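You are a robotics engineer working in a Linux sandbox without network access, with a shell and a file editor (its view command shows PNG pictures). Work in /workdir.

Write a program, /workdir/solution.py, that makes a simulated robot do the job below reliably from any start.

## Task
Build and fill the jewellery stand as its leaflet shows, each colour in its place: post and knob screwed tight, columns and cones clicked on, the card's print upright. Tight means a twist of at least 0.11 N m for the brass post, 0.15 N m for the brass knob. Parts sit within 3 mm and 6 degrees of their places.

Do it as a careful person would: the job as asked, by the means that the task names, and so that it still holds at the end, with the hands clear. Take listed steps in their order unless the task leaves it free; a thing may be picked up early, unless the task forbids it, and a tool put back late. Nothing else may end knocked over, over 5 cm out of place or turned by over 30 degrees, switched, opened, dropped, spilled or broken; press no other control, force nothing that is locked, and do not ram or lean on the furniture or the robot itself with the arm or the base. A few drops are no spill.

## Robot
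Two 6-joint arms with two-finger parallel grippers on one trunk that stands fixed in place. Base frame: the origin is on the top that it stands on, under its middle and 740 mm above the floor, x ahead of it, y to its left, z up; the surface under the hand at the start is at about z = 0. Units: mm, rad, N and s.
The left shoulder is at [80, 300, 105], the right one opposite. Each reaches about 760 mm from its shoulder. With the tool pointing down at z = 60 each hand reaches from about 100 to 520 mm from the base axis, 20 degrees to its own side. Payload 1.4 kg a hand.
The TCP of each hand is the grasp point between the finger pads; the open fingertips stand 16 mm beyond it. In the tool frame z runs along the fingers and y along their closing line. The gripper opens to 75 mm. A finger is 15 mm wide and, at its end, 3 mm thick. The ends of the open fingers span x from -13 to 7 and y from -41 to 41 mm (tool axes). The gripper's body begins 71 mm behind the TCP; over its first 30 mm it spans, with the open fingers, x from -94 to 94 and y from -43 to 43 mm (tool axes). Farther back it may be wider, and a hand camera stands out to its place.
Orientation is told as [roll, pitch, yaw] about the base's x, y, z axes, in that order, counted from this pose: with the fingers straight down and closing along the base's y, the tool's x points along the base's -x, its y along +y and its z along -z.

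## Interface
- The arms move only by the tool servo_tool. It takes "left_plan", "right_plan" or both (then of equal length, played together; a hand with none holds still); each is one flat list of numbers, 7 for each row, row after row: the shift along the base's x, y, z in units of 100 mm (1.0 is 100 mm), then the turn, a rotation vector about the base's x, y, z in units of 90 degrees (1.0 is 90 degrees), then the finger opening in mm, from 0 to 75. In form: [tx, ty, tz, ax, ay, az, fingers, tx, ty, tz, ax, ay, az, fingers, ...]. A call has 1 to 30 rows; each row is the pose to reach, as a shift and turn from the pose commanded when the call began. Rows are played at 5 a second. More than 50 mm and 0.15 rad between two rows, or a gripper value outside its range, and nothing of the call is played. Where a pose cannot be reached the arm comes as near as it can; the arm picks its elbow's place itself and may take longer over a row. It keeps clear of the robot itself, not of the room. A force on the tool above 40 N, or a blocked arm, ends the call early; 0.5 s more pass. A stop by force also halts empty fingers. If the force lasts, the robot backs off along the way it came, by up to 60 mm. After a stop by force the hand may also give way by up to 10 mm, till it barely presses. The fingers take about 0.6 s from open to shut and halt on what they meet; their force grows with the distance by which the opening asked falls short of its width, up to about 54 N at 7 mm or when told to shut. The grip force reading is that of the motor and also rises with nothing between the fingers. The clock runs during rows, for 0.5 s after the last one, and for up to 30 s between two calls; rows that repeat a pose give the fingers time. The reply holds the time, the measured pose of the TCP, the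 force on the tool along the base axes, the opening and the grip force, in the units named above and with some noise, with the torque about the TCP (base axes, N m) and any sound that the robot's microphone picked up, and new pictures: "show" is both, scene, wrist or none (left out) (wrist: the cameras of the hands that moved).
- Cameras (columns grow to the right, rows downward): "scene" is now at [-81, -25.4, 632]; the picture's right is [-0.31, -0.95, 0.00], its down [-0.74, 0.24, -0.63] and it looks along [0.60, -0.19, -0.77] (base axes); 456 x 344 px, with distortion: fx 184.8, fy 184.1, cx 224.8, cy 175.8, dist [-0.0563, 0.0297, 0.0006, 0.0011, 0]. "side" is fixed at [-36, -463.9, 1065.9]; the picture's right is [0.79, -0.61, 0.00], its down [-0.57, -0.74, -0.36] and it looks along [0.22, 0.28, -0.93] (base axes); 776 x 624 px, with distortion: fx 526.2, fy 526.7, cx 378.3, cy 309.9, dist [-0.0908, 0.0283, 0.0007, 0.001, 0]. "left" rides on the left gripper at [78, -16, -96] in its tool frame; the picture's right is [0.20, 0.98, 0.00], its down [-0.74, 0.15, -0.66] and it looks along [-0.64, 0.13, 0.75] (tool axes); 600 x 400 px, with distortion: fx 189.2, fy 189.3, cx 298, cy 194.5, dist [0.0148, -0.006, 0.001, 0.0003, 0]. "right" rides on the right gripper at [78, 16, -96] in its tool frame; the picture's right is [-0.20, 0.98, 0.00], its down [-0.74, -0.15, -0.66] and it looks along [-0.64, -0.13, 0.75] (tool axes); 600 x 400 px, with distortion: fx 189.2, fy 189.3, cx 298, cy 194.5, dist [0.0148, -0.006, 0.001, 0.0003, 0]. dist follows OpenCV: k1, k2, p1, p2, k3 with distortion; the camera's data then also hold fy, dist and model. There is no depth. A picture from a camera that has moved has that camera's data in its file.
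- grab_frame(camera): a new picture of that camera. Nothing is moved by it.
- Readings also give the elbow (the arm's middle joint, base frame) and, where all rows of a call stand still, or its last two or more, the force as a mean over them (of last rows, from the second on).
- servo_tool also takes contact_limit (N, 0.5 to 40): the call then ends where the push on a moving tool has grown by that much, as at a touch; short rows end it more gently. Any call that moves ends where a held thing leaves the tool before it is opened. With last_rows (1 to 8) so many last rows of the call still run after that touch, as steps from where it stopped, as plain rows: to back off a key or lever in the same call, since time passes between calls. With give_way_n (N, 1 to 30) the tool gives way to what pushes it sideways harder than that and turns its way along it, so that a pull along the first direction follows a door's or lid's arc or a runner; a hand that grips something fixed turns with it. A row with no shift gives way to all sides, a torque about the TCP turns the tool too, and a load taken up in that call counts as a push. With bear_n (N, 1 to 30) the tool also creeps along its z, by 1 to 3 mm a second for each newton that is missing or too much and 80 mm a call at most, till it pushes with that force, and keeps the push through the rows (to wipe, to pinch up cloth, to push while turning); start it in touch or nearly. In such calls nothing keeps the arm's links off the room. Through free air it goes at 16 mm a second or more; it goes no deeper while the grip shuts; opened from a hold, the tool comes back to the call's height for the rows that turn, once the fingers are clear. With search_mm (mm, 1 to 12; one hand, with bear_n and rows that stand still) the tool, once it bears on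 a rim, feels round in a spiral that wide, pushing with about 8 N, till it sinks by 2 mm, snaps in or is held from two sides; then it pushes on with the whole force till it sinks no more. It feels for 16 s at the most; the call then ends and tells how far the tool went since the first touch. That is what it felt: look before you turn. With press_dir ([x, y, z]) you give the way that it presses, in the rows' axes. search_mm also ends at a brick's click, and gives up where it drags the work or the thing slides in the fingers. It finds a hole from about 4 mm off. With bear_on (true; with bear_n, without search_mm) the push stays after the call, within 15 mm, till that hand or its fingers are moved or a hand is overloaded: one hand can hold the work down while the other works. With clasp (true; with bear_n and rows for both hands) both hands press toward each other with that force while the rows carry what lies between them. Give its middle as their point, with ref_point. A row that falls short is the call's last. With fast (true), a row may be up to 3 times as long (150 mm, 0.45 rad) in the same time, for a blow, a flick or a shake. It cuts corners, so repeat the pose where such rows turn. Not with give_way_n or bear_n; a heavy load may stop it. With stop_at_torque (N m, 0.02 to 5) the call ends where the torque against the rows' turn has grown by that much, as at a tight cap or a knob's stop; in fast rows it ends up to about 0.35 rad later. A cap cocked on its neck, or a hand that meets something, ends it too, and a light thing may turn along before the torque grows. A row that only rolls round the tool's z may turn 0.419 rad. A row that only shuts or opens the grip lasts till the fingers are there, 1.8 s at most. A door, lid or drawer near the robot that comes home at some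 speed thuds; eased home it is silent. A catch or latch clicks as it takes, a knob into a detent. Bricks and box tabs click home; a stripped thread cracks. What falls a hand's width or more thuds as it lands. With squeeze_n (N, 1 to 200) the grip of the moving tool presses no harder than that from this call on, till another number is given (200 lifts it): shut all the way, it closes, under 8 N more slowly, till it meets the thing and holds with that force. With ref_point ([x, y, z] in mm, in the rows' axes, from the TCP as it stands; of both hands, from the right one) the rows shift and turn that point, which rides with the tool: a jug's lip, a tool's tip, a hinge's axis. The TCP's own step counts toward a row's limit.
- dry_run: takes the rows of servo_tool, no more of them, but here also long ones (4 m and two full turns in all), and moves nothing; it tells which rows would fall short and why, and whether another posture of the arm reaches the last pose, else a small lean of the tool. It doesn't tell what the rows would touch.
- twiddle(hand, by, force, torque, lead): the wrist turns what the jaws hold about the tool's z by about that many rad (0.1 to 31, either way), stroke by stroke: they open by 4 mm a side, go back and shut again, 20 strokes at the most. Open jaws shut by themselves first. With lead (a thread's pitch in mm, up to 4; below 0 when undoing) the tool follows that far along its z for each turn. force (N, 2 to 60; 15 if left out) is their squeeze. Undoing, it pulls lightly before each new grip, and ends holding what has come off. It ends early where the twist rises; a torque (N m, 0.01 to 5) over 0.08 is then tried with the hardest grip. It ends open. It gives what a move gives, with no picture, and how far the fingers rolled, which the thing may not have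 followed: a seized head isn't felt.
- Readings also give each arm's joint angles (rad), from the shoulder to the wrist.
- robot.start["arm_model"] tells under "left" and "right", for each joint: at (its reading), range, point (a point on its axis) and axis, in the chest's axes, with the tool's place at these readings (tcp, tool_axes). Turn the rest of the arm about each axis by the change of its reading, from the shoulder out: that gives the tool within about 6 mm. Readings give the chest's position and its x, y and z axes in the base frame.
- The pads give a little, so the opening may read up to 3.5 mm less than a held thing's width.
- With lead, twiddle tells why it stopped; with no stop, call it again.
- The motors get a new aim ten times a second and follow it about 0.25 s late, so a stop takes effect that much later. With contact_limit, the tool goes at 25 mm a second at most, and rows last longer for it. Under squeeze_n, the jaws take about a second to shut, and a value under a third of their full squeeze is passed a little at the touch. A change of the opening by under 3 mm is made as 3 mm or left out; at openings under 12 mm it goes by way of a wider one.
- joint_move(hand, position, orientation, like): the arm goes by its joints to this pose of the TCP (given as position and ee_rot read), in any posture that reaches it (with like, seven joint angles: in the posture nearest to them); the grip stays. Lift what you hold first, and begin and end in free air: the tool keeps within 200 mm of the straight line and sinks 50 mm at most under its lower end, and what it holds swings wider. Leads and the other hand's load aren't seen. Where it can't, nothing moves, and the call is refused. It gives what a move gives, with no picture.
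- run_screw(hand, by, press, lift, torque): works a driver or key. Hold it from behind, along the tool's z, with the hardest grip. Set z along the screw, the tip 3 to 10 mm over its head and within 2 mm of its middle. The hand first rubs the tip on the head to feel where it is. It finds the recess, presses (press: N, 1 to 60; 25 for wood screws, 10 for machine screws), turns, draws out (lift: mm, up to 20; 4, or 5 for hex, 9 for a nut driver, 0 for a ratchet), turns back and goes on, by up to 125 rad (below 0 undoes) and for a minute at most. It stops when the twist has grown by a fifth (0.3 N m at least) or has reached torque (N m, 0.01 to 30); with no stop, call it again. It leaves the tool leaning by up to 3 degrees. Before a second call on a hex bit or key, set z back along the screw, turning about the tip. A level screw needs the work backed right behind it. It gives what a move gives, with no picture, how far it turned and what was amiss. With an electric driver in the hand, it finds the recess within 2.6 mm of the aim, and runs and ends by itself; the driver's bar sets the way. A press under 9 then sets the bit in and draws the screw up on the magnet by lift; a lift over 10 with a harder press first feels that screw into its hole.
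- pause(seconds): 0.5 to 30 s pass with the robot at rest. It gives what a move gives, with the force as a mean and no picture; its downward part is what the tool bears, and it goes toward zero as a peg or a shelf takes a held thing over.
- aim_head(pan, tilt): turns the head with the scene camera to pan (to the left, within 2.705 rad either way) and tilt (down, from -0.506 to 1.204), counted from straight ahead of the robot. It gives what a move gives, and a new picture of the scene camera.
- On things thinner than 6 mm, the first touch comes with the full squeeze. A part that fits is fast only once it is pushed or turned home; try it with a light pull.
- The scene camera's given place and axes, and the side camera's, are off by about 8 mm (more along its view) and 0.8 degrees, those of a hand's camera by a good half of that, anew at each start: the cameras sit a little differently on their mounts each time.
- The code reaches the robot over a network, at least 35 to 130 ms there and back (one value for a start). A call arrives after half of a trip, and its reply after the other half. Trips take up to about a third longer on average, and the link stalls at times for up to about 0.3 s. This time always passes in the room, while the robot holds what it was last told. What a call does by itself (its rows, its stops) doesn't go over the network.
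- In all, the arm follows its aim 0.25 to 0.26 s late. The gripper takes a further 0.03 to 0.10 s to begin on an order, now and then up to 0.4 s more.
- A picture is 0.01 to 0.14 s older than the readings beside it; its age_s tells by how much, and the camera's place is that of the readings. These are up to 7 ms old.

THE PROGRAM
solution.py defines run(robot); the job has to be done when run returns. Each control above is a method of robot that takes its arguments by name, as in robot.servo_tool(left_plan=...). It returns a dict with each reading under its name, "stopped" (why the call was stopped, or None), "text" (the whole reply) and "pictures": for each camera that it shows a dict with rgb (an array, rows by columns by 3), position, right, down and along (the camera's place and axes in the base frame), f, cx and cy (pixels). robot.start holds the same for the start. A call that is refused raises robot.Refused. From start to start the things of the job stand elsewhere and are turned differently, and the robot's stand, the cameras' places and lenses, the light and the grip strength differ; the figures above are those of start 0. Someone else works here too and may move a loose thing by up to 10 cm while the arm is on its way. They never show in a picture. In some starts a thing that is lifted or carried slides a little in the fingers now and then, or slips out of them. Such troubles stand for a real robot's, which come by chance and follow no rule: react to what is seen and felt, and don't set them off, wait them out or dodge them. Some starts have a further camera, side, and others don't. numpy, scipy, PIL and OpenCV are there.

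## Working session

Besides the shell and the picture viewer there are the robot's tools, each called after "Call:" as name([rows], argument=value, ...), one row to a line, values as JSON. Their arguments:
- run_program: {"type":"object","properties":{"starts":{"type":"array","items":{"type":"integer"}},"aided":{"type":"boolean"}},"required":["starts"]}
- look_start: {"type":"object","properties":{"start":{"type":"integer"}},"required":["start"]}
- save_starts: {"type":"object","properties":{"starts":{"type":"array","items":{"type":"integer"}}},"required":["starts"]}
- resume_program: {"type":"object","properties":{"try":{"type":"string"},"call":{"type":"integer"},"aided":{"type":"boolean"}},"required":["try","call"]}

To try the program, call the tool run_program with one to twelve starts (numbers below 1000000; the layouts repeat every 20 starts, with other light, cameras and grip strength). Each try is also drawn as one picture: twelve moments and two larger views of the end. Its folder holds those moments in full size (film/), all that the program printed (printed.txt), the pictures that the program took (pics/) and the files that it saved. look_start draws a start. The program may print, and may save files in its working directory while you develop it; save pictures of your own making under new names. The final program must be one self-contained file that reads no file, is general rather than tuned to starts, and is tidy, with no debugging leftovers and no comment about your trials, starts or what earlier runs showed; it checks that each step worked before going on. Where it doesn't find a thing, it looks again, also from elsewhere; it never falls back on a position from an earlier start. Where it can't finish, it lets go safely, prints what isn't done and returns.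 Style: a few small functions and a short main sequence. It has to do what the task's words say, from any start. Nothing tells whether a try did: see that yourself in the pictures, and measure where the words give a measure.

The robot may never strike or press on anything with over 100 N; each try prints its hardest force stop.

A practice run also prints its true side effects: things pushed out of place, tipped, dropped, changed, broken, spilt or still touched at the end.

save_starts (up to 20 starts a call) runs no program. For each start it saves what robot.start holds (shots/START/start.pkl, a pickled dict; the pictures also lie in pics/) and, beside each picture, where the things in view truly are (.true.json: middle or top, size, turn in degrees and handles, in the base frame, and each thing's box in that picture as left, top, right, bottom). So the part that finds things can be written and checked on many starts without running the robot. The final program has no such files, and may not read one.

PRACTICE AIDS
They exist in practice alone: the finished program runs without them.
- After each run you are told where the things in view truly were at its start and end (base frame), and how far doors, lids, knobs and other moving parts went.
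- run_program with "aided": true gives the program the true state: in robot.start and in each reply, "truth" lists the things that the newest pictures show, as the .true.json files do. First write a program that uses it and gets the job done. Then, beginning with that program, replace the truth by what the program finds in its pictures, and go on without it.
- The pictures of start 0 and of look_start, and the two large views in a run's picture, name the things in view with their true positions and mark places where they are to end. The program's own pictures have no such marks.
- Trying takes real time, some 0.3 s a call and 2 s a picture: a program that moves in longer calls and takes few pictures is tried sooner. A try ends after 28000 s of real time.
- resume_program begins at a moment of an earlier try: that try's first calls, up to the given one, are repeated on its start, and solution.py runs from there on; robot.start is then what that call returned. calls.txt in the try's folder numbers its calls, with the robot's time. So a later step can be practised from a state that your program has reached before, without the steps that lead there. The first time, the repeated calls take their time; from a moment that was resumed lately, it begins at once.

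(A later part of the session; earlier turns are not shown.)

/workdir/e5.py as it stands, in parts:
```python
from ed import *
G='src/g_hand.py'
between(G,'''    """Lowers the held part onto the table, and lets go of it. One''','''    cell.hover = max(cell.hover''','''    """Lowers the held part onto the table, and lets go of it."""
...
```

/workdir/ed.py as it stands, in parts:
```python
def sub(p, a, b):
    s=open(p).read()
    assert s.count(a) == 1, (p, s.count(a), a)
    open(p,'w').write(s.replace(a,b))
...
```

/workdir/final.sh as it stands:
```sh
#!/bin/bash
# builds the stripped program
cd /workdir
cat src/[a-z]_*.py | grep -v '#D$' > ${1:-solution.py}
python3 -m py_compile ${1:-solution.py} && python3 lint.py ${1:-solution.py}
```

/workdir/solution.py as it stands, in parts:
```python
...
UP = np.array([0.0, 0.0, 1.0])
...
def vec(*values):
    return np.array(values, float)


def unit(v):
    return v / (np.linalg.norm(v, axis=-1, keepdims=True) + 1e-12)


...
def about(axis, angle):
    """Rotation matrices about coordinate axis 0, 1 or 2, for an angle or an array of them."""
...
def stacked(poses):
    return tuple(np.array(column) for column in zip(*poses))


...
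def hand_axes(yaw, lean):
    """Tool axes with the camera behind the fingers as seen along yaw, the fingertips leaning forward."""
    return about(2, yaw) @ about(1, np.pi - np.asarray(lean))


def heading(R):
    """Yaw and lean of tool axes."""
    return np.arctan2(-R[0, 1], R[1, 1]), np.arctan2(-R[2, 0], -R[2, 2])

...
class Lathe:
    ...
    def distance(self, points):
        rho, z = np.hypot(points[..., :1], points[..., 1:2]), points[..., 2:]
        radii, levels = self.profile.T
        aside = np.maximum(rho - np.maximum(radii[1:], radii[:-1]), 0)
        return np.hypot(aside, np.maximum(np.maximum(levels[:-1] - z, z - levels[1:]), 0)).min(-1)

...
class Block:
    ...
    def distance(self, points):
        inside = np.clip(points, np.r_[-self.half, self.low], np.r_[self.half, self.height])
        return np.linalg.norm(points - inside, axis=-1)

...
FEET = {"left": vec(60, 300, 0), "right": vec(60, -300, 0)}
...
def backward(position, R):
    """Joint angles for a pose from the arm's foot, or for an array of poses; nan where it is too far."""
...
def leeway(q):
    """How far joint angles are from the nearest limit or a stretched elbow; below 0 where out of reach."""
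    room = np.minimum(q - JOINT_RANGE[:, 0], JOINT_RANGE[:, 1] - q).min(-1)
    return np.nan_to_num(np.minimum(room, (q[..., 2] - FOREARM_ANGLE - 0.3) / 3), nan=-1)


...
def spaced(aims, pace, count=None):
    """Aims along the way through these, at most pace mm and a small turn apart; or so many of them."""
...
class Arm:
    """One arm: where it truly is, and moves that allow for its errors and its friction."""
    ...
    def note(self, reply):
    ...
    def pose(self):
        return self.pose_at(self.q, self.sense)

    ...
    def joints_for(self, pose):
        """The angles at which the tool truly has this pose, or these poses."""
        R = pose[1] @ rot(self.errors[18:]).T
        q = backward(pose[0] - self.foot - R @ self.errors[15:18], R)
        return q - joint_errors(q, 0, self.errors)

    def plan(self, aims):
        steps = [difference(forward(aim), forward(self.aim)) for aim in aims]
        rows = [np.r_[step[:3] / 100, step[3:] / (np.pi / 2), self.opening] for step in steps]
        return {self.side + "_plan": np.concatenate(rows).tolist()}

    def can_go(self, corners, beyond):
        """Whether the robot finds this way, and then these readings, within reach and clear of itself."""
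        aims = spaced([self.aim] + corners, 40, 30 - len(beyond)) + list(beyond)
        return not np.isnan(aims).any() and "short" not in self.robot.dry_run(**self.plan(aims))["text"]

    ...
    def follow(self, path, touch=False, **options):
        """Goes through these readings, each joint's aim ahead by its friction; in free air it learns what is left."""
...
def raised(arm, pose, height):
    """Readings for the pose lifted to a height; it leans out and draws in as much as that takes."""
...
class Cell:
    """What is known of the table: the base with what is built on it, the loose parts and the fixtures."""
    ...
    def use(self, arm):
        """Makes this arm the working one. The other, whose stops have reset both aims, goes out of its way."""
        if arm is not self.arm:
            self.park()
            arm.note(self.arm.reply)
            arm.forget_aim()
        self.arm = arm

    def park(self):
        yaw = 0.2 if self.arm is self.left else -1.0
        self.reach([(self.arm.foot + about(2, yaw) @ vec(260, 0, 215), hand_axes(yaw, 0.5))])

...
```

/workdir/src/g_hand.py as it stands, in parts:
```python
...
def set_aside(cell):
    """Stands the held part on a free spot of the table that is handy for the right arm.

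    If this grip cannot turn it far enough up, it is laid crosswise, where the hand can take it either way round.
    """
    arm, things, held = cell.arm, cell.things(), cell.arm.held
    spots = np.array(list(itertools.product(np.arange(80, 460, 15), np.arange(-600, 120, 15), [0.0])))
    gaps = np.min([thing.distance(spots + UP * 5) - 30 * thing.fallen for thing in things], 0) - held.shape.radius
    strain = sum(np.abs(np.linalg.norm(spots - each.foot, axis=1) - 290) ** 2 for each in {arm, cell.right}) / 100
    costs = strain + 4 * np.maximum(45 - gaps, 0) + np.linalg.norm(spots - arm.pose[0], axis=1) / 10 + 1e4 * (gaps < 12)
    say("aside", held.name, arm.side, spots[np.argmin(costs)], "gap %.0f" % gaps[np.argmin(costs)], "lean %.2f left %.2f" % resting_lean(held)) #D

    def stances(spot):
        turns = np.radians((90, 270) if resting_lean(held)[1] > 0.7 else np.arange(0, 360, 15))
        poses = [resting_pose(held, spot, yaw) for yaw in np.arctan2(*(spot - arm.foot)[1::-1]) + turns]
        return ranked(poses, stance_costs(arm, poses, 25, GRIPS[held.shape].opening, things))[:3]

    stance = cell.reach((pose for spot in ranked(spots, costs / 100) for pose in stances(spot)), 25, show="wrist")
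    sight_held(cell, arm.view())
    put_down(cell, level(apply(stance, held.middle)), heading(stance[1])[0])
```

```bash
cd /workdir && cat > x19.py <<'E'
def run(robot):
    cell = Cell(robot); arm = cell.left
    for a in (cell.right, cell.left):
        a.follow([raised(a, a.pose, 200)])
    target = (vec(105, 0, 43), hand_axes(-2.94, 0.3))
    up = [raised(arm, arm.pose, 170), raised(arm, target, 170), arm.joints_for(target)]
    print("in", arm.can_go(up, []))
    arm.follow(up)
    print(arm.pose[0], arm.q)
    goal = (arm.foot + about(2, 0.2) @ vec(260, 0, 215), hand_axes(0.2, 0.5))
    for h in (70, 150):
        c = [raised(arm, arm.pose, h), arm.joints_for(goal)]
        t = robot.dry_run(**arm.plan(spaced([arm.aim] + c, 40, 30)))["text"]
        print(h, t[:330].replace("\n", " "))
    try:
        cell.park()
        print("parked", arm.pose[0], heading(arm.pose[1]), arm.q, goal[0])
    except Exception as e:
        print("park failed", repr(e))
    cell.use(cell.right); arm = cell.right
    for sign in (1, -1):
        yaws = sign * np.arange(1.65, -1.66, -0.1)
        path = arm.joints_for(stacked([(vec(350, -300, 220), hand_axes(y, 0.1)) for y in yaws]))
        print("leeway", leeway(path).min())
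        arm.follow([path[0]])
        try:
            r = arm.follow(path[1:], touch=True, stop_at_torque=0.15)
            print("roll", r["stopped"], arm.pose[0], heading(arm.pose[1]), r["text"][:200])
        except Exception as e:
            print("roll failed", repr(e))
    # a turn of more than half a turn within one call
    q = arm.q.copy(); q[5] = -1.8; arm.follow([q]); q = q.copy(); q[5] = 1.8
    try:
        rows = spaced([arm.aim, q], 40, 29)
        p = arm.plan(rows); print(np.array(p["right_plan"]).reshape(-1, 7)[-6:].round(2))
        r = arm.note(robot.servo_tool(**p)); print("big", r["stopped"], arm.q, r["text"][:200])
    except Exception as e:
        print("big failed", repr(e))
E
(cat src/[a-y]_*.py | grep -v '#D$'; cat x19.py) > solution.py; python3 -m py_compile solution.py
```

```text
(no output)
```

Call:
run_program(starts=[196], aided=true)

```text
start 196: the program crashed; ended at 21 s after 13 calls; force stops 0; side effects: none; picture: runs/041_start196/film.png
truly, at the start (base frame, mm): marble base middle [309.0, -233.0, 19.0], turned -78.0 degrees; red bangle middle [447.0, 0.0, 8.0], turned 152.0 degrees; yellow bangle middle [205.0, -14.0, 8.0], turned 177.0 degrees; green bangle middle [336.0, 127.0, 8.0], turned 180.0 degrees; blue bangle middle [229.0, 107.0, 8.0], turned -159.0 degrees; white bangle middle [565.0, 19.0, 8.0], turned 177.0 degrees; purple bangle middle [345.0, -4.0, 8.0], turned 171.0 degrees; gold ring middle [414.0, 133.0, 5.0], turned 164.0 degrees; pink ring middle [427.0, 192.0, 5.0], turned 178.0 degrees; teal ring middle [233.0, 189.0, 5.0], turned -178.0 degrees; trinket dish middle [288.0, -515.0, 8.0], turned 149.0 degrees; price card middle [326.0, -661.0, 31.0], turned -95.0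 degrees; bangle column middle [467.0, -407.0, 41.0], turned -91.0 degrees; bangle column middle [422.0, -536.0, 41.0], turned -112.0 degrees; ring cone middle [145.0, -334.0, 22.0], turned -69.0 degrees; ring cone middle [293.0, -433.0, 22.0], turned -106.0 degrees
truly, at the end (base frame, mm): marble base middle [309.0, -233.0, 19.0], turned -78.0 degrees; red bangle middle [447.0, 0.0, 8.0], turned 152.0 degrees; yellow bangle middle [205.0, -14.0, 8.0], turned 177.0 degrees; green bangle middle [336.0, 127.0, 8.0], turned 180.0 degrees; blue bangle middle [229.0, 107.0, 8.0], turned -159.0 degrees; white bangle middle [565.0, 19.0, 8.0], turned 177.0 degrees; purple bangle middle [345.0, -4.0, 8.0], turned 171.0 degrees; gold ring middle [414.0, 133.0, 5.0], turned 164.0 degrees; pink ring middle [427.0, 192.0, 5.0], turned 178.0 degrees; teal ring middle [233.0, 189.0, 5.0], turned -178.0 degrees; trinket dish middle [288.0, -515.0, 8.0], turned 149.0 degrees; price card middle [326.0, -661.0, 31.0], turned -95.0 degrees; bangle column middle [467.0, -407.0, 41.0], turned -91.0 degrees; bangle column middle [422.0, -536.0, 41.0], turned -112.0 degrees; ring cone middle [145.0, -334.0, 22.0], turned -69.0 degrees; ring cone middle [293.0, -433.0, 22.0], turned -106.0 degrees
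in True
[102.19983495   4.48637986  36.39670571] [-1.4080283   0.17018371  1.97624679  1.00639438  0.29951029  1.5408297 ]
70 every row is in reach
150 every row is in reach
parked [315.95902932 353.11095933 216.57930698] (np.float64(0.20159388551330365), np.float64(0.5129966926175168)) [ 2.05771812e-01 -2.84621524e-01  1.73466447e+00  1.17955012e+00
 -2.11179427e-03 -1.98927152e-04] [314.81731024 351.65402601 215.        ]
leeway -0.18902590992683166
Traceback (most recent call last):
  File "solution.py", line 1914, in run
    arm.follow([path[0]])
    ~~~~~~~~~~^^^^^^^^^^^
  File "solution.py", line 798, in follow
    reply = self.send(aims[1:], **options)
  File "solution.py", line 780, in send
    raise Trouble(reply["stopped"] or "the arm fell short")
<run_path>.Trouble: the arm fell short
```

```bash
cd /workdir && sed -i 's/vec(350, -300, 220), hand_axes(y, 0.1)/vec(350, -300, 125), hand_axes(y, 0.1)/' x19.py && (cat src/[a-y]_*.py | grep -v '#D$'; cat x19.py) > solution.py; python3 -m py_compile solution.py; python3 - <<'E'
from final_039 import *
for z in (110,125,140):
    yaws=np.arange(1.65,-1.66,-0.1)
    p=stacked([(vec(350,-300,z)-FEET['right'],hand_axes(y,0.1)) for y in yaws])
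    print(z,leeway(backward(*p)).min())
E
```

```text
110 0.26506578297640604
125 0.20567491379131297
140 0.14605107191410993
```

Call:
run_program(starts=[196], aided=true)

```text
start 196: the program ran to its end; ended at 43 s after 17 calls; force stops 0; side effects: none; picture: runs/042_start196/film.png
truly, at the start (base frame, mm): marble base middle [309.0, -233.0, 19.0], turned -78.0 degrees; red bangle middle [447.0, 0.0, 8.0], turned 152.0 degrees; yellow bangle middle [205.0, -14.0, 8.0], turned 177.0 degrees; green bangle middle [336.0, 127.0, 8.0], turned 180.0 degrees; blue bangle middle [229.0, 107.0, 8.0], turned -159.0 degrees; white bangle middle [565.0, 19.0, 8.0], turned 177.0 degrees; purple bangle middle [345.0, -4.0, 8.0], turned 171.0 degrees; gold ring middle [414.0, 133.0, 5.0], turned 164.0 degrees; pink ring middle [427.0, 192.0, 5.0], turned 178.0 degrees; teal ring middle [233.0, 189.0, 5.0], turned -178.0 degrees; trinket dish middle [288.0, -515.0, 8.0], turned 149.0 degrees; price card middle [326.0, -661.0, 31.0], turned -95.0 degrees; bangle column middle [467.0, -407.0, 41.0], turned -91.0 degrees; bangle column middle [422.0, -536.0, 41.0], turned -112.0 degrees; ring cone middle [145.0, -334.0, 22.0], turned -69.0 degrees; ring cone middle [293.0, -433.0, 22.0], turned -106.0 degrees
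truly, at the end (base frame, mm): marble base middle [309.0, -233.0, 19.0], turned -78.0 degrees; red bangle middle [447.0, 0.0, 8.0], turned 152.0 degrees; yellow bangle middle [205.0, -14.0, 8.0], turned 177.0 degrees; green bangle middle [336.0, 127.0, 8.0], turned 180.0 degrees; blue bangle middle [229.0, 107.0, 8.0], turned -159.0 degrees; white bangle middle [565.0, 19.0, 8.0], turned 177.0 degrees; purple bangle middle [345.0, -4.0, 8.0], turned 171.0 degrees; gold ring middle [414.0, 133.0, 5.0], turned 164.0 degrees; pink ring middle [427.0, 192.0, 5.0], turned 178.0 degrees; teal ring middle [233.0, 189.0, 5.0], turned -178.0 degrees; trinket dish middle [288.0, -515.0, 8.0], turned 149.0 degrees; bangle column middle [467.0, -407.0, 41.0], turned -91.0 degrees; bangle column middle [422.0, -536.0, 41.0], turned -112.0 degrees; ring cone middle [145.0, -334.0, 22.0], turned -69.0 degrees; ring cone middle [293.0, -433.0, 22.0], turned -106.0 degrees; ring cone middle [462.0, -329.0, 22.0], turned -93.0 degrees
in True
[102.19983495   4.48637986  36.39670571] [-1.4080283   0.17018371  1.97624679  1.00639438  0.29951029  1.5408297 ]
70 every row is in reach
150 every row is in reach
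parked [315.95902932 353.11095933 216.57930698] (np.float64(0.20159388551330365), np.float64(0.5129966926175168)) [ 2.05771812e-01 -2.84621524e-01  1.73466447e+00  1.17955012e+00
 -2.11179427e-03 -1.98927152e-04] [314.81731024 351.65402601 215.        ]
leeway 0.20567491379131297
roll None [ 349.62079425 -301.2088582   125.94148668] (np.float64(-1.647679856512593), np.float64(0.09948156272855142)) time: 27.7
left_position: [316.6, 349.7, 214.9]
left_ee_rot: [0.0, -0.492, 0.199]
left_force: [-2.8, 0.7, -2.5]
left_moment: [0.0, -0.07, -0.07]
left_grip_width: 75.0
left_grip_force: 0.1
left_joint a
leeway 0.20567491379131297
roll None [ 348.73304544 -301.22023477  124.44037676] (np.float64(1.644996737426803), np.float64(0.09649923118599141)) time: 35.2
left_position: [316.9, 349.6, 215.3]
left_ee_rot: [0.0, -0.494, 0.199]
left_force: [-1.8, 0.5, -2.3]
left_moment: [0.01, -0.08, -0.07]
left_grip_width: 75.0
left_grip_force: 0.1
left_joint 
[[-3.10e-01  7.80e-01  7.00e-02 -3.00e-02  2.00e-01 -1.90e+00  7.50e+01]
 [-2.60e-01  8.00e-01  7.00e-02 -3.00e-02  2.10e-01 -1.98e+00  7.50e+01]
 [-2.10e-01  8.20e-01  7.00e-02 -3.00e-02  2.10e-01 -2.06e+00  7.50e+01]
 [-1.50e-01  8.20e-01  7.00e-02 -4.00e-02  2.20e-01 -2.14e+00  7.50e+01]
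 [-9.00e-02  8.30e-01  7.00e-02 -4.00e-02  2.30e-01 -2.22e+00  7.50e+01]
 [-4.00e-02  8.20e-01  7.00e-02 -4.00e-02  2.40e-01 -2.30e+00  7.50e+01]]
big None [ 0.09525681  0.05969269  1.75071859  1.3392939  -0.10255172  1.76645324] time: 43.1
left_position: [317.0, 349.8, 215.4]
left_ee_rot: [0.0, -0.494, 0.199]
left_force: [-1.1, -0.6, -1.6]
left_moment: [0.03, -0.06, -0.07]
left_grip_width: 75.0
left_grip_force: 0.0
left_joint
```

```bash
cd /workdir && python3 - <<'E'
from ed import sub
sub('src/g_hand.py', '''    gaps = np.min([thing.distance(spots + UP * 5) - 30 * thing.fallen for thing in things], 0) - held.shape.radius
''', '''    margins = [30 * thing.fallen + 20 * (thing.name == "mast") + held.shape.radius for thing in things]
    gaps = np.min([thing.distance(spots + UP * 5) - margin for thing, margin in zip(things, margins)], 0)
''')
E
./final.sh; cp solution.py final_043.py; rm -rf src_043; cp -r src src_043; diff final_039.py solution.py; grep -n "say(\|keep(\|pickle\|#D" solution.py; wc -l solution.py
```

```text
unused import numpy
undefined np
unused arg outline step
1949 lines; longest [(126, 1649), (125, 1775), (125, 1416), (125, 691), (125, 391), (124, 1896), (123, 1833), (123, 1804), (123, 1632), (123, 1556), (123, 1283), (123, 1259)]
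754,755c754,759
<         steps = [difference(forward(aim), forward(self.aim)) for aim in aims]
<         rows = [np.r_[step[:3] / 100, step[3:] / (np.pi / 2), self.opening] for step in steps]
---
>         """The rows for these aims; their rotation vectors run on past a half turn."""
>         rows, turn = [], np.zeros(3)
>         for aim in aims:
>             shift, short = np.split(difference(forward(aim), forward(self.aim)), 2)
>             turn = min(short, short - 2 * np.pi * unit(short), key=lambda option: np.linalg.norm(option - turn))
>             rows.append(np.r_[shift / 100, turn / (np.pi / 2), self.opening])
1497a1502,1505
>     if thing.shape is CONE and not thing.fallen and arm.width > grip.width + 6:    # the fingertips are on its foot
>         arm.grip(grip.opening)
>         arm.slide(lifted(arm.pose, 4), pace=6)
>         arm.grip(0)
1584c1592,1593
<     gaps = np.min([thing.distance(spots + UP * 5) - 30 * thing.fallen for thing in things], 0) - held.shape.radius
---
>     margins = [30 * thing.fallen + 20 * (thing.name == "mast") + held.shape.radius for thing in things]
>     gaps = np.min([thing.distance(spots + UP * 5) - margin for thing, margin in zip(things, margins)], 0)
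1948 solution.py
```

```bash
cd /workdir && grep -n -A3 "^def unit" solution.py; grep -n -A6 "^def difference" solution.py; python3 - <<'E'
from solution import *
print(unit(np.zeros(3)))
class A: pass
a=A(); a.aim=np.array([0.1,0.2,1.7,1.2,0,0.1]); a.opening=0; a.side='right'
print(Arm.plan(a, spaced([a.aim,a.aim],40)+[a.aim]*3))
E
```

```text
32:def unit(v):
33-    return v / (np.linalg.norm(v, axis=-1, keepdims=True) + 1e-12)
34-
35-
75:def difference(a, b):
76-    return np.r_[a[0] - b[0], rotvec(a[1] @ b[1].T)]
77-
78-
79-def slopes(function, size, step=1e-5):
80-    """Jacobian of a function at the zero vector of this size."""
81-    at_zero = function(np.zeros(size))
[0. 0. 0.]
{'right_plan': [0.0, 0.0, 0.0, 0.0, 0.0, 0.0, 0.0, 0.0, 0.0, 0.0, 0.0, 0.0, 0.0, 0.0, 0.0, 0.0, 0.0, 0.0, 0.0, 0.0, 0.0, 0.0, 0.0, 0.0, 0.0, 0.0, 0.0, 0.0]}
```

Call:
run_program(starts=[216,200,202,204,201,215,212,211,207,213])

```text
start 216: the program ran to its end; ended at 1637 s after 1051 calls; force stops 0; side effects: none; picture: runs/043_start216/film.png
truly, at the start (base frame, mm): marble base middle [309.0, -233.0, 19.0], turned -78.0 degrees; red bangle middle [447.0, 0.0, 8.0], turned 152.0 degrees; yellow bangle middle [205.0, -14.0, 8.0], turned 177.0 degrees; green bangle middle [336.0, 127.0, 8.0], turned 180.0 degrees; blue bangle middle [229.0, 107.0, 8.0], turned -159.0 degrees; white bangle middle [565.0, 19.0, 8.0], turned 177.0 degrees; purple bangle middle [345.0, -4.0, 8.0], turned 171.0 degrees; gold ring middle [414.0, 133.0, 5.0], turned 164.0 degrees; pink ring middle [427.0, 192.0, 5.0], turned 178.0 degrees; teal ring middle [233.0, 189.0, 5.0], turned -178.0 degrees; trinket dish middle [288.0, -515.0, 8.0], turned 149.0 degrees; price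 card middle [326.0, -661.0, 31.0], turned -95.0 degrees; bangle column middle [467.0, -407.0, 41.0], turned -91.0 degrees; bangle column middle [422.0, -536.0, 41.0], turned -112.0 degrees; ring cone middle [145.0, -334.0, 22.0], turned -69.0 degrees; ring cone middle [293.0, -433.0, 22.0], turned -106.0 degrees
truly, at the end (base frame, mm): marble base middle [309.0, -233.0, 19.0], turned -78.0 degrees; red bangle middle [323.0, -127.0, 26.0], turned -178.0 degrees; yellow bangle middle [323.0, -129.0, 42.0], turned 177.0 degrees; green bangle middle [323.0, -129.0, 58.0], turned 123.0 degrees; blue bangle middle [363.0, -324.0, 26.0], turned 111.0 degrees; white bangle middle [365.0, -324.0, 42.0], turned 30.0 degrees; purple bangle middle [365.0, -324.0, 58.0], turned 95.0 degrees; gold ring middle [239.0, -136.0, 35.0], turned 115.0 degrees; pink ring middle [250.0, -189.0, 35.0], turned 84.0 degrees; teal ring middle [259.0, -244.0, 35.0], turned 61.0 degrees; trinket dish middle [348.0, -226.0, 116.0], turned -151.0 degrees; price card middle [275.0, -337.0, 41.0], turned -78.0 degrees; bangle column middle [364.0, -324.0, 59.0], turned -121.0 degrees; bangle column middle [323.0, -128.0, 59.0], turned -21.0 degrees; ring cone middle [260.0, -244.0, 40.0], turned -98.0 degrees; ring cone middle [249.0, -190.0, 40.0], turned 29.0 degrees
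Setback at 1169 s: the purple bangle is not on its place.

start 200: the program ran to its end; ended at 1524 s after 984 calls; force stops 0; side effects: none; picture: runs/043_start200/film.png
truly, at the start (base frame, mm): marble base middle [284.0, -228.0, 19.0], turned -83.0 degrees; red bangle middle [440.0, -31.0, 8.0], turned -179.0 degrees; yellow bangle middle [246.0, -14.0, 8.0], turned 174.0 degrees; green bangle middle [348.0, 115.0, 8.0], turned -167.0 degrees; blue bangle middle [155.0, 117.0, 8.0], turned 171.0 degrees; white bangle middle [536.0, 25.0, 8.0], turned 177.0 degrees; purple bangle middle [351.0, 21.0, 8.0], turned 177.0 degrees; gold ring middle [272.0, 124.0, 5.0], turned 162.0 degrees; pink ring middle [446.0, 106.0, 5.0], turned 150.0 degrees; teal ring middle [152.0, 208.0, 5.0], turned -168.0 degrees; trinket dish middle [305.0, -525.0, 8.0], turned -170.0 degrees; price card middle [164.0, -647.0, 31.0], turned -117.0 degrees; bangle column middle [446.0, -439.0, 41.0], turned -54.0 degrees; bangle column middle [391.0, -604.0, 41.0], turned -88.0 degrees; ring cone middle [155.0, -427.0, 22.0], turned -103.0 degrees; ring cone middle [311.0, -429.0, 22.0], turned -114.0 degrees
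truly, at the end (base frame, mm): marble base middle [284.0, -228.0, 19.0], turned -83.0 degrees; red bangle middle [305.0, -123.0, 26.0], turned -150.0 degrees; yellow bangle middle [305.0, -124.0, 42.0], turned 174.0 degrees; green bangle middle [306.0, -124.0, 58.0], turned 151.0 degrees; blue bangle middle [332.0, -321.0, 26.0], turned 66.0 degrees; white bangle middle [332.0, -322.0, 42.0], turned 30.0 degrees; purple bangle middle [332.0, -322.0, 58.0], turned 86.0 degrees; gold ring middle [220.0, -126.0, 35.0], turned 131.0 degrees; pink ring middle [229.0, -179.0, 35.0], turned 120.0 degrees; teal ring middle [235.0, -234.0, 35.0], turned 129.0 degrees; trinket dish middle [324.0, -223.0, 116.0], turned -110.0 degrees; price card middle [242.0, -329.0, 41.0], turned -83.0 degrees; bangle column middle [332.0, -322.0, 59.0], turned -84.0 degrees; bangle column middle [306.0, -124.0, 59.0], turned 16.0 degrees; ring cone middle [235.0, -234.0, 40.0], turned 31.0 degrees; ring cone middle [228.0, -179.0, 40.0], turned 4.0 degrees

start 202: the program ran to its end; ended at 1583 s after 1008 calls; force stops 0; side effects: none; picture: runs/043_start202/film.png
truly, at the start (base frame, mm): marble base middle [328.0, -236.0, 19.0], turned -73.0 degrees; red bangle middle [496.0, 6.0, 8.0], turned 174.0 degrees; yellow bangle middle [207.0, 5.0, 8.0], turned -163.0 degrees; green bangle middle [359.0, 114.0, 8.0], turned -180.0 degrees; blue bangle middle [212.0, 112.0, 8.0], turned 175.0 degrees; white bangle middle [463.0, 116.0, 8.0], turned -159.0 degrees; purple bangle middle [318.0, 5.0, 8.0], turned -166.0 degrees; gold ring middle [297.0, 196.0, 5.0], turned -169.0 degrees; pink ring middle [390.0, 234.0, 5.0], turned -171.0 degrees; teal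 ring middle [210.0, 230.0, 5.0], turned 180.0 degrees; trinket dish middle [349.0, -510.0, 8.0], turned -162.0 degrees; price card middle [182.0, -661.0, 31.0], turned -53.0 degrees; bangle column middle [438.0, -447.0, 41.0], turned -86.0 degrees; bangle column middle [446.0, -546.0, 41.0], turned -116.0 degrees; ring cone middle [218.0, -448.0, 22.0], turned -101.0 degrees; ring cone middle [305.0, -435.0, 22.0], turned -90.0 degrees
truly, at the end (base frame, mm): marble base middle [328.0, -236.0, 19.0], turned -73.0 degrees; red bangle middle [333.0, -129.0, 26.0], turned 141.0 degrees; yellow bangle middle [332.0, -131.0, 42.0], turned 170.0 degrees; green bangle middle [333.0, -129.0, 58.0], turned 138.0 degrees; blue bangle middle [390.0, -321.0, 26.0], turned 85.0 degrees; white bangle middle [390.0, -321.0, 42.0], turned 69.0 degrees; purple bangle middle [392.0, -322.0, 58.0], turned 119.0 degrees; gold ring middle [248.0, -146.0, 35.0], turned 142.0 degrees; pink ring middle [264.0, -198.0, 35.0], turned 98.0 degrees; teal ring middle [281.0, -251.0, 35.0], turned 133.0 degrees; trinket dish middle [366.0, -225.0, 116.0], turned -116.0 degrees; price card middle [303.0, -343.0, 41.0], turned -73.0 degrees; bangle column middle [332.0, -130.0, 59.0], turned -11.0 degrees; bangle column middle [391.0, -322.0, 59.0], turned 169.0 degrees; ring cone middle [248.0, -146.0, 40.0], turned 34.0 degrees; ring cone middle [264.0, -198.0, 40.0], turned 0.0 degrees

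start 204: the program ran to its end; ended at 1807 s after 1261 calls; force stops 0; side effects: none; picture: runs/043_start204/film.png
truly, at the start (base frame, mm): marble base middle [330.0, -241.0, 19.0], turned -80.0 degrees; red bangle middle [486.0, 3.0, 8.0], turned -159.0 degrees; yellow bangle middle [179.0, -26.0, 8.0], turned 177.0 degrees; green bangle middle [350.0, 104.0, 8.0], turned -176.0 degrees; blue bangle middle [252.0, 96.0, 8.0], turned 179.0 degrees; white bangle middle [459.0, 130.0, 8.0], turned 163.0 degrees; purple bangle middle [356.0, -15.0, 8.0], turned 174.0 degrees; gold ring middle [388.0, 233.0, 5.0], turned 164.0 degrees; pink ring middle [328.0, 220.0, 5.0], turned -176.0 degrees; teal ring middle [169.0, 173.0, 5.0], turned -145.0 degrees; trinket dish middle [315.0, -521.0, 8.0], turned 159.0 degrees; price card middle [281.0, -639.0, 31.0], turned -110.0 degrees; bangle column middle [450.0, -445.0, 41.0], turned -90.0 degrees; bangle column middle [431.0, -581.0, 41.0], turned -67.0 degrees; ring cone middle [134.0, -326.0, 22.0], turned -74.0 degrees; ring cone middle [282.0, -435.0, 22.0], turned -91.0 degrees
truly, at the end (base frame, mm): marble base middle [330.0, -241.0, 19.0], turned -80.0 degrees; red bangle middle [348.0, -136.0, 26.0], turned 142.0 degrees; yellow bangle middle [348.0, -136.0, 42.0], turned 177.0 degrees; green bangle middle [347.0, -138.0, 58.0], turned 126.0 degrees; blue bangle middle [381.0, -333.0, 26.0], turned 89.0 degrees; white bangle middle [380.0, -333.0, 42.0], turned 15.0 degrees; purple bangle middle [381.0, -334.0, 58.0], turned 99.0 degrees; gold ring middle [262.0, -143.0, 35.0], turned 102.0 degrees; pink ring middle [273.0, -197.0, 35.0], turned 90.0 degrees; teal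 ring middle [283.0, -251.0, 35.0], turned 108.0 degrees; trinket dish middle [370.0, -235.0, 116.0], turned -145.0 degrees; price card middle [292.0, -344.0, 41.0], turned -80.0 degrees; bangle column middle [348.0, -137.0, 59.0], turned 4.0 degrees; bangle column middle [382.0, -334.0, 59.0], turned 68.0 degrees; ring cone middle [281.0, -250.0, 40.0], turned 175.0 degrees; ring cone middle [262.0, -141.0, 40.0], turned 28.0 degrees
Setback at 933 s: the blue bangle is not on its place.
Setback at 1156 s: the white bangle is not on its place.

start 201: the program ran to its end; ended at 1657 s after 1009 calls; force stops 0; side effects: none; picture: runs/043_start201/film.png
truly, at the start (base frame, mm): marble base middle [306.0, -234.0, 19.0], turned -99.0 degrees; red bangle middle [435.0, 6.0, 8.0], turned 177.0 degrees; yellow bangle middle [249.0, 8.0, 8.0], turned -176.0 degrees; green bangle middle [351.0, 113.0, 8.0], turned -170.0 degrees; blue bangle middle [251.0, 119.0, 8.0], turned 172.0 degrees; white bangle middle [454.0, 155.0, 8.0], turned -179.0 degrees; purple bangle middle [345.0, 7.0, 8.0], turned -179.0 degrees; gold ring middle [270.0, 233.0, 5.0], turned 166.0 degrees; pink ring middle [491.0, 81.0, 5.0], turned -177.0 degrees; teal ring middle [127.0, 72.0, 5.0], turned -167.0 degrees; trinket dish middle [352.0, -512.0, 8.0], turned -158.0 degrees; price card middle [364.0, -662.0, 31.0], turned -85.0 degrees; bangle column middle [447.0, -445.0, 41.0], turned -105.0 degrees; bangle column middle [473.0, -536.0, 41.0], turned -85.0 degrees; ring cone middle [166.0, -424.0, 22.0], turned -104.0 degrees; ring cone middle [297.0, -431.0, 22.0], turned -101.0 degrees
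truly, at the end (base frame, mm): marble base middle [306.0, -234.0, 19.0], turned -99.0 degrees; red bangle middle [356.0, -142.0, 26.0], turned 117.0 degrees; yellow bangle middle [358.0, -141.0, 42.0], turned 169.0 degrees; green bangle middle [357.0, -141.0, 58.0], turned 120.0 degrees; blue bangle middle [325.0, -338.0, 26.0], turned 22.0 degrees; white bangle middle [323.0, -338.0, 42.0], turned 3.0 degrees; purple bangle middle [326.0, -337.0, 58.0], turned 76.0 degrees; gold ring middle [275.0, -118.0, 35.0], turned 88.0 degrees; pink ring middle [268.0, -172.0, 35.0], turned 136.0 degrees; teal ring middle [258.0, -225.0, 35.0], turned -168.0 degrees; trinket dish middle [345.0, -241.0, 116.0], turned -113.0 degrees; price card middle [236.0, -319.0, 41.0], turned 80.0 degrees; bangle column middle [357.0, -141.0, 59.0], turned -60.0 degrees; bangle column middle [324.0, -338.0, 59.0], turned 19.0 degrees; ring cone middle [275.0, -117.0, 40.0], turned 31.0 degrees; ring cone middle [257.0, -226.0, 40.0], turned 3.0 degrees
Setback at 1256 s: the purple bangle is not on its place.

start 215: the program ran to its end; ended at 1573 s after 1045 calls; force stops 0; side effects: none; picture: runs/043_start215/film.png
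truly, at the start (base frame, mm): marble base middle [292.0, -240.0, 19.0], turned -81.0 degrees; red bangle middle [444.0, -18.0, 8.0], turned 175.0 degrees; yellow bangle middle [174.0, -16.0, 8.0], turned 173.0 degrees; green bangle middle [351.0, 112.0, 8.0], turned 175.0 degrees; blue bangle middle [118.0, 91.0, 8.0], turned -157.0 degrees; white bangle middle [539.0, 95.0, 8.0], turned 173.0 degrees; purple bangle middle [291.0, -3.0, 8.0], turned 169.0 degrees; gold ring middle [304.0, 195.0, 5.0], turned 172.0 degrees; pink ring middle [498.0, 170.0, 5.0], turned 146.0 degrees; teal ring middle [253.0, 238.0, 5.0], turned 160.0 degrees; trinket dish middle [316.0, -514.0, 8.0], turned -174.0 degrees; price card middle [229.0, -635.0, 31.0], turned -92.0 degrees; bangle column middle [430.0, -447.0, 41.0], turned -88.0 degrees; bangle column middle [420.0, -585.0, 41.0], turned -113.0 degrees; ring cone middle [139.0, -343.0, 22.0], turned -101.0 degrees; ring cone middle [306.0, -440.0, 22.0], turned -64.0 degrees
truly, at the end (base frame, mm): marble base middle [292.0, -239.0, 19.0], turned -81.0 degrees; red bangle middle [311.0, -136.0, 26.0], turned -110.0 degrees; yellow bangle middle [312.0, -134.0, 42.0], turned 173.0 degrees; green bangle middle [312.0, -135.0, 58.0], turned 119.0 degrees; blue bangle middle [341.0, -333.0, 26.0], turned 113.0 degrees; white bangle middle [341.0, -332.0, 42.0], turned 26.0 degrees; purple bangle middle [341.0, -334.0, 58.0], turned 79.0 degrees; gold ring middle [227.0, -140.0, 35.0], turned 125.0 degrees; pink ring middle [234.0, -194.0, 35.0], turned 53.0 degrees; teal ring middle [243.0, -248.0, 35.0], turned 113.0 degrees; trinket dish middle [332.0, -233.0, 116.0], turned -114.0 degrees; price card middle [252.0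, -341.0, 41.0], turned -81.0 degrees; bangle column middle [341.0, -333.0, 59.0], turned -87.0 degrees; bangle column middle [311.0, -135.0, 59.0], turned -8.0 degrees; ring cone middle [242.0, -247.0, 40.0], turned -131.0 degrees; ring cone middle [234.0, -193.0, 40.0], turned 56.0 degrees
Setback at 762 s: the blue bangle is not where it was.

start 212: the program ran to its end; ended at 1778 s after 1136 calls; force stops 0; side effects: none; picture: runs/043_start212/film.png
truly, at the start (base frame, mm): marble base middle [295.0, -244.0, 19.0], turned -98.0 degrees; red bangle middle [520.0, 0.0, 8.0], turned 163.0 degrees; yellow bangle middle [204.0, -6.0, 8.0], turned -161.0 degrees; green bangle middle [351.0, 109.0, 8.0], turned -169.0 degrees; blue bangle middle [141.0, 106.0, 8.0], turned 146.0 degrees; white bangle middle [460.0, 124.0, 8.0], turned 176.0 degrees; purple bangle middle [367.0, -17.0, 8.0], turned -167.0 degrees; gold ring middle [232.0, 141.0, 5.0], turned 148.0 degrees; pink ring middle [305.0, 182.0, 5.0], turned -168.0 degrees; teal ring middle [252.0, 188.0, 5.0], turned -171.0 degrees; trinket dish middle [385.0, -560.0, 8.0], turned -171.0 degrees; price card middle [209.0, -637.0, 31.0], turned -130.0 degrees; bangle column middle [444.0, -465.0, 41.0], turned -88.0 degrees; bangle column middle [488.0, -550.0, 41.0], turned -87.0 degrees; ring cone middle [223.0, -442.0, 22.0], turned -68.0 degrees; ring cone middle [289.0, -437.0, 22.0], turned -80.0 degrees
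truly, at the end (base frame, mm): marble base middle [295.0, -244.0, 19.0], turned -98.0 degrees; red bangle middle [345.0, -149.0, 26.0], turned 100.0 degrees; yellow bangle middle [345.0, -149.0, 42.0], turned -175.0 degrees; green bangle middle [344.0, -149.0, 58.0], turned 119.0 degrees; blue bangle middle [316.0, -349.0, 26.0], turned 24.0 degrees; white bangle middle [316.0, -347.0, 42.0], turned -1.0 degrees; purple bangle middle [316.0, -348.0, 58.0], turned 103.0 degrees; gold ring middle [262.0, -128.0, 35.0], turned 117.0 degrees; pink ring middle [255.0, -182.0, 35.0], turned 146.0 degrees; teal ring middle [246.0, -237.0, 35.0], turned 142.0 degrees; trinket dish middle [334.0, -250.0, 116.0], turned -99.0 degrees; price card middle [227.0, -330.0, 41.0], turned -98.0 degrees; bangle column middle [344.0, -150.0, 59.0], turned -43.0 degrees; bangle column middle [315.0, -348.0, 59.0], turned -77.0 degrees; ring cone middle [246.0, -237.0, 40.0], turned 50.0 degrees; ring cone middle [254.0, -182.0, 40.0], turned 23.0 degrees
Setback at 637 s: the column is not where it was.
Setback at 943 s: the blue bangle is not on its place.
Setback at 1005 s: the blue bangle is not on its place.

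start 211: the program ran to its end; ended at 1578 s after 1026 calls; force stops 0; side effects: none; picture: runs/043_start211/film.png
truly, at the start (base frame, mm): marble base middle [333.0, -231.0, 19.0], turned -92.0 degrees; red bangle middle [450.0, -4.0, 8.0], turned 176.0 degrees; yellow bangle middle [143.0, 7.0, 8.0], turned -173.0 degrees; green bangle middle [346.0, 111.0, 8.0], turned 168.0 degrees; blue bangle middle [206.0, 122.0, 8.0], turned -178.0 degrees; white bangle middle [454.0, 138.0, 8.0], turned 169.0 degrees; purple bangle middle [342.0, -19.0, 8.0], turned 168.0 degrees; gold ring middle [421.0, 209.0, 5.0], turned 161.0 degrees; pink ring middle [349.0, 191.0, 5.0], turned 158.0 degrees; teal ring middle [184.0, 225.0, 5.0], turned -150.0 degrees; trinket dish middle [328.0, -524.0, 8.0], turned -163.0 degrees; price card middle [266.0, -663.0, 31.0], turned -104.0 degrees; bangle column middle [446.0, -440.0, 41.0], turned -84.0 degrees; bangle column middle [458.0, -543.0, 41.0], turned -109.0 degrees; ring cone middle [169.0, -301.0, 22.0], turned -76.0 degrees; ring cone middle [322.0, -419.0, 22.0], turned -87.0 degrees
truly, at the end (base frame, mm): marble base middle [334.0, -231.0, 19.0], turned -92.0 degrees; red bangle middle [371.0, -131.0, 26.0], turned -169.0 degrees; yellow bangle middle [371.0, -133.0, 42.0], turned 157.0 degrees; green bangle middle [372.0, -131.0, 58.0], turned 95.0 degrees; blue bangle middle [365.0, -332.0, 26.0], turned 152.0 degrees; white bangle middle [365.0, -332.0, 42.0], turned -9.0 degrees; purple bangle middle [365.0, -331.0, 58.0], turned 78.0 degrees; gold ring middle [288.0, -120.0, 35.0], turned 85.0 degrees; pink ring middle [287.0, -174.0, 35.0], turned 51.0 degrees; teal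 ring middle [285.0, -230.0, 35.0], turned 148.0 degrees; trinket dish middle [373.0, -233.0, 116.0], turned -118.0 degrees; price card middle [276.0, -323.0, 41.0], turned -92.0 degrees; bangle column middle [372.0, -132.0, 59.0], turned -24.0 degrees; bangle column middle [365.0, -332.0, 59.0], turned -124.0 degrees; ring cone middle [287.0, -120.0, 40.0], turned 29.0 degrees; ring cone middle [285.0, -175.0, 40.0], turned -42.0 degrees
Setback at 1088 s: the green bangle is not on its place.

start 207: the program ran to its end; ended at 1565 s after 996 calls; force stops 0; side effects: none; picture: runs/043_start207/film.png
truly, at the start (base frame, mm): marble base middle [317.0, -242.0, 19.0], turned -92.0 degrees; red bangle middle [446.0, -14.0, 8.0], turned 178.0 degrees; yellow bangle middle [118.0, -36.0, 8.0], turned 175.0 degrees; green bangle middle [352.0, 95.0, 8.0], turned 177.0 degrees; blue bangle middle [179.0, 84.0, 8.0], turned -169.0 degrees; white bangle middle [448.0, 121.0, 8.0], turned 171.0 degrees; purple bangle middle [311.0, -27.0, 8.0], turned 174.0 degrees; gold ring middle [298.0, 172.0, 5.0], turned 174.0 degrees; pink ring middle [397.0, 232.0, 5.0], turned 152.0 degrees; teal ring middle [140.0, 184.0, 5.0], turned -149.0 degrees; trinket dish middle [346.0, -504.0, 8.0], turned -178.0 degrees; price card middle [355.0, -627.0, 31.0], turned -117.0 degrees; bangle column middle [445.0, -444.0, 41.0], turned -77.0 degrees; bangle column middle [572.0, -454.0, 41.0], turned -101.0 degrees; ring cone middle [221.0, -446.0, 22.0], turned -53.0 degrees; ring cone middle [195.0, -349.0, 22.0], turned -98.0 degrees
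truly, at the end (base frame, mm): marble base middle [317.0, -242.0, 19.0], turned -92.0 degrees; red bangle middle [356.0, -143.0, 26.0], turned -137.0 degrees; yellow bangle middle [356.0, -145.0, 42.0], turned 145.0 degrees; green bangle middle [358.0, -143.0, 58.0], turned 104.0 degrees; blue bangle middle [349.0, -343.0, 26.0], turned 86.0 degrees; white bangle middle [347.0, -342.0, 42.0], turned -7.0 degrees; purple bangle middle [348.0, -343.0, 58.0], turned 85.0 degrees; gold ring middle [271.0, -128.0, 35.0], turned 112.0 degrees; pink ring middle [269.0, -185.0, 35.0], turned 44.0 degrees; teal ring middle [268.0, -239.0, 35.0], turned 162.0 degrees; trinket dish middle [358.0, -244.0, 116.0], turned -132.0 degrees; price card middle [259.0, -333.0, 41.0], turned -93.0 degrees; bangle column middle [357.0, -143.0, 59.0], turned -16.0 degrees; bangle column middle [348.0, -343.0, 59.0], turned -163.0 degrees; ring cone middle [270.0, -185.0, 40.0], turned 81.0 degrees; ring cone middle [272.0, -130.0, 40.0], turned -67.0 degrees
Setback at 930 s: the yellow bangle is not on its place.

start 213: the program ran to its end; ended at 1702 s after 1042 calls; force stops 0; side effects: none; picture: runs/043_start213/film.png
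truly, at the start (base frame, mm): marble base middle [259.0, -238.0, 19.0], turned -81.0 degrees; red bangle middle [449.0, -44.0, 8.0], turned -172.0 degrees; yellow bangle middle [239.0, -9.0, 8.0], turned -171.0 degrees; green bangle middle [347.0, 117.0, 8.0], turned -171.0 degrees; blue bangle middle [133.0, 70.0, 8.0], turned 174.0 degrees; white bangle middle [483.0, 70.0, 8.0], turned 169.0 degrees; purple bangle middle [355.0, -3.0, 8.0], turned 178.0 degrees; gold ring middle [216.0, 126.0, 5.0], turned 169.0 degrees; pink ring middle [419.0, 155.0, 5.0], turned 154.0 degrees; teal ring middle [296.0, 234.0, 5.0], turned -168.0 degrees; trinket dish middle [288.0, -507.0, 8.0], turned -179.0 degrees; price card middle [321.0, -648.0, 31.0], turned -76.0 degrees; bangle column middle [441.0, -365.0, 41.0], turned -110.0 degrees; bangle column middle [463.0, -468.0, 41.0], turned -93.0 degrees; ring cone middle [179.0, -460.0, 22.0], turned -105.0 degrees; ring cone middle [311.0, -433.0, 22.0], turned -100.0 degrees
truly, at the end (base frame, mm): marble base middle [259.0, -238.0, 19.0], turned -81.0 degrees; red bangle middle [279.0, -134.0, 26.0], turned -112.0 degrees; yellow bangle middle [280.0, -135.0, 42.0], turned -171.0 degrees; green bangle middle [279.0, -133.0, 58.0], turned 132.0 degrees; blue bangle middle [309.0, -331.0, 26.0], turned 70.0 degrees; white bangle middle [309.0, -331.0, 42.0], turned 21.0 degrees; purple bangle middle [309.0, -331.0, 58.0], turned 104.0 degrees; gold ring middle [194.0, -137.0, 35.0], turned 138.0 degrees; pink ring middle [202.0, -192.0, 35.0], turned 123.0 degrees; teal ring middle [210.0, -246.0, 35.0], turned 146.0 degrees; trinket dish middle [298.0, -232.0, 116.0], turned -119.0 degrees; price card middle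 [219.0, -340.0, 41.0], turned -81.0 degrees; bangle column middle [279.0, -133.0, 59.0], turned -35.0 degrees; bangle column middle [309.0, -331.0, 59.0], turned -93.0 degrees; ring cone middle [193.0, -136.0, 40.0], turned 30.0 degrees; ring cone middle [201.0, -191.0, 40.0], turned 20.0 degrees
Setback at 920 s: the yellow bangle is not on its place.
```

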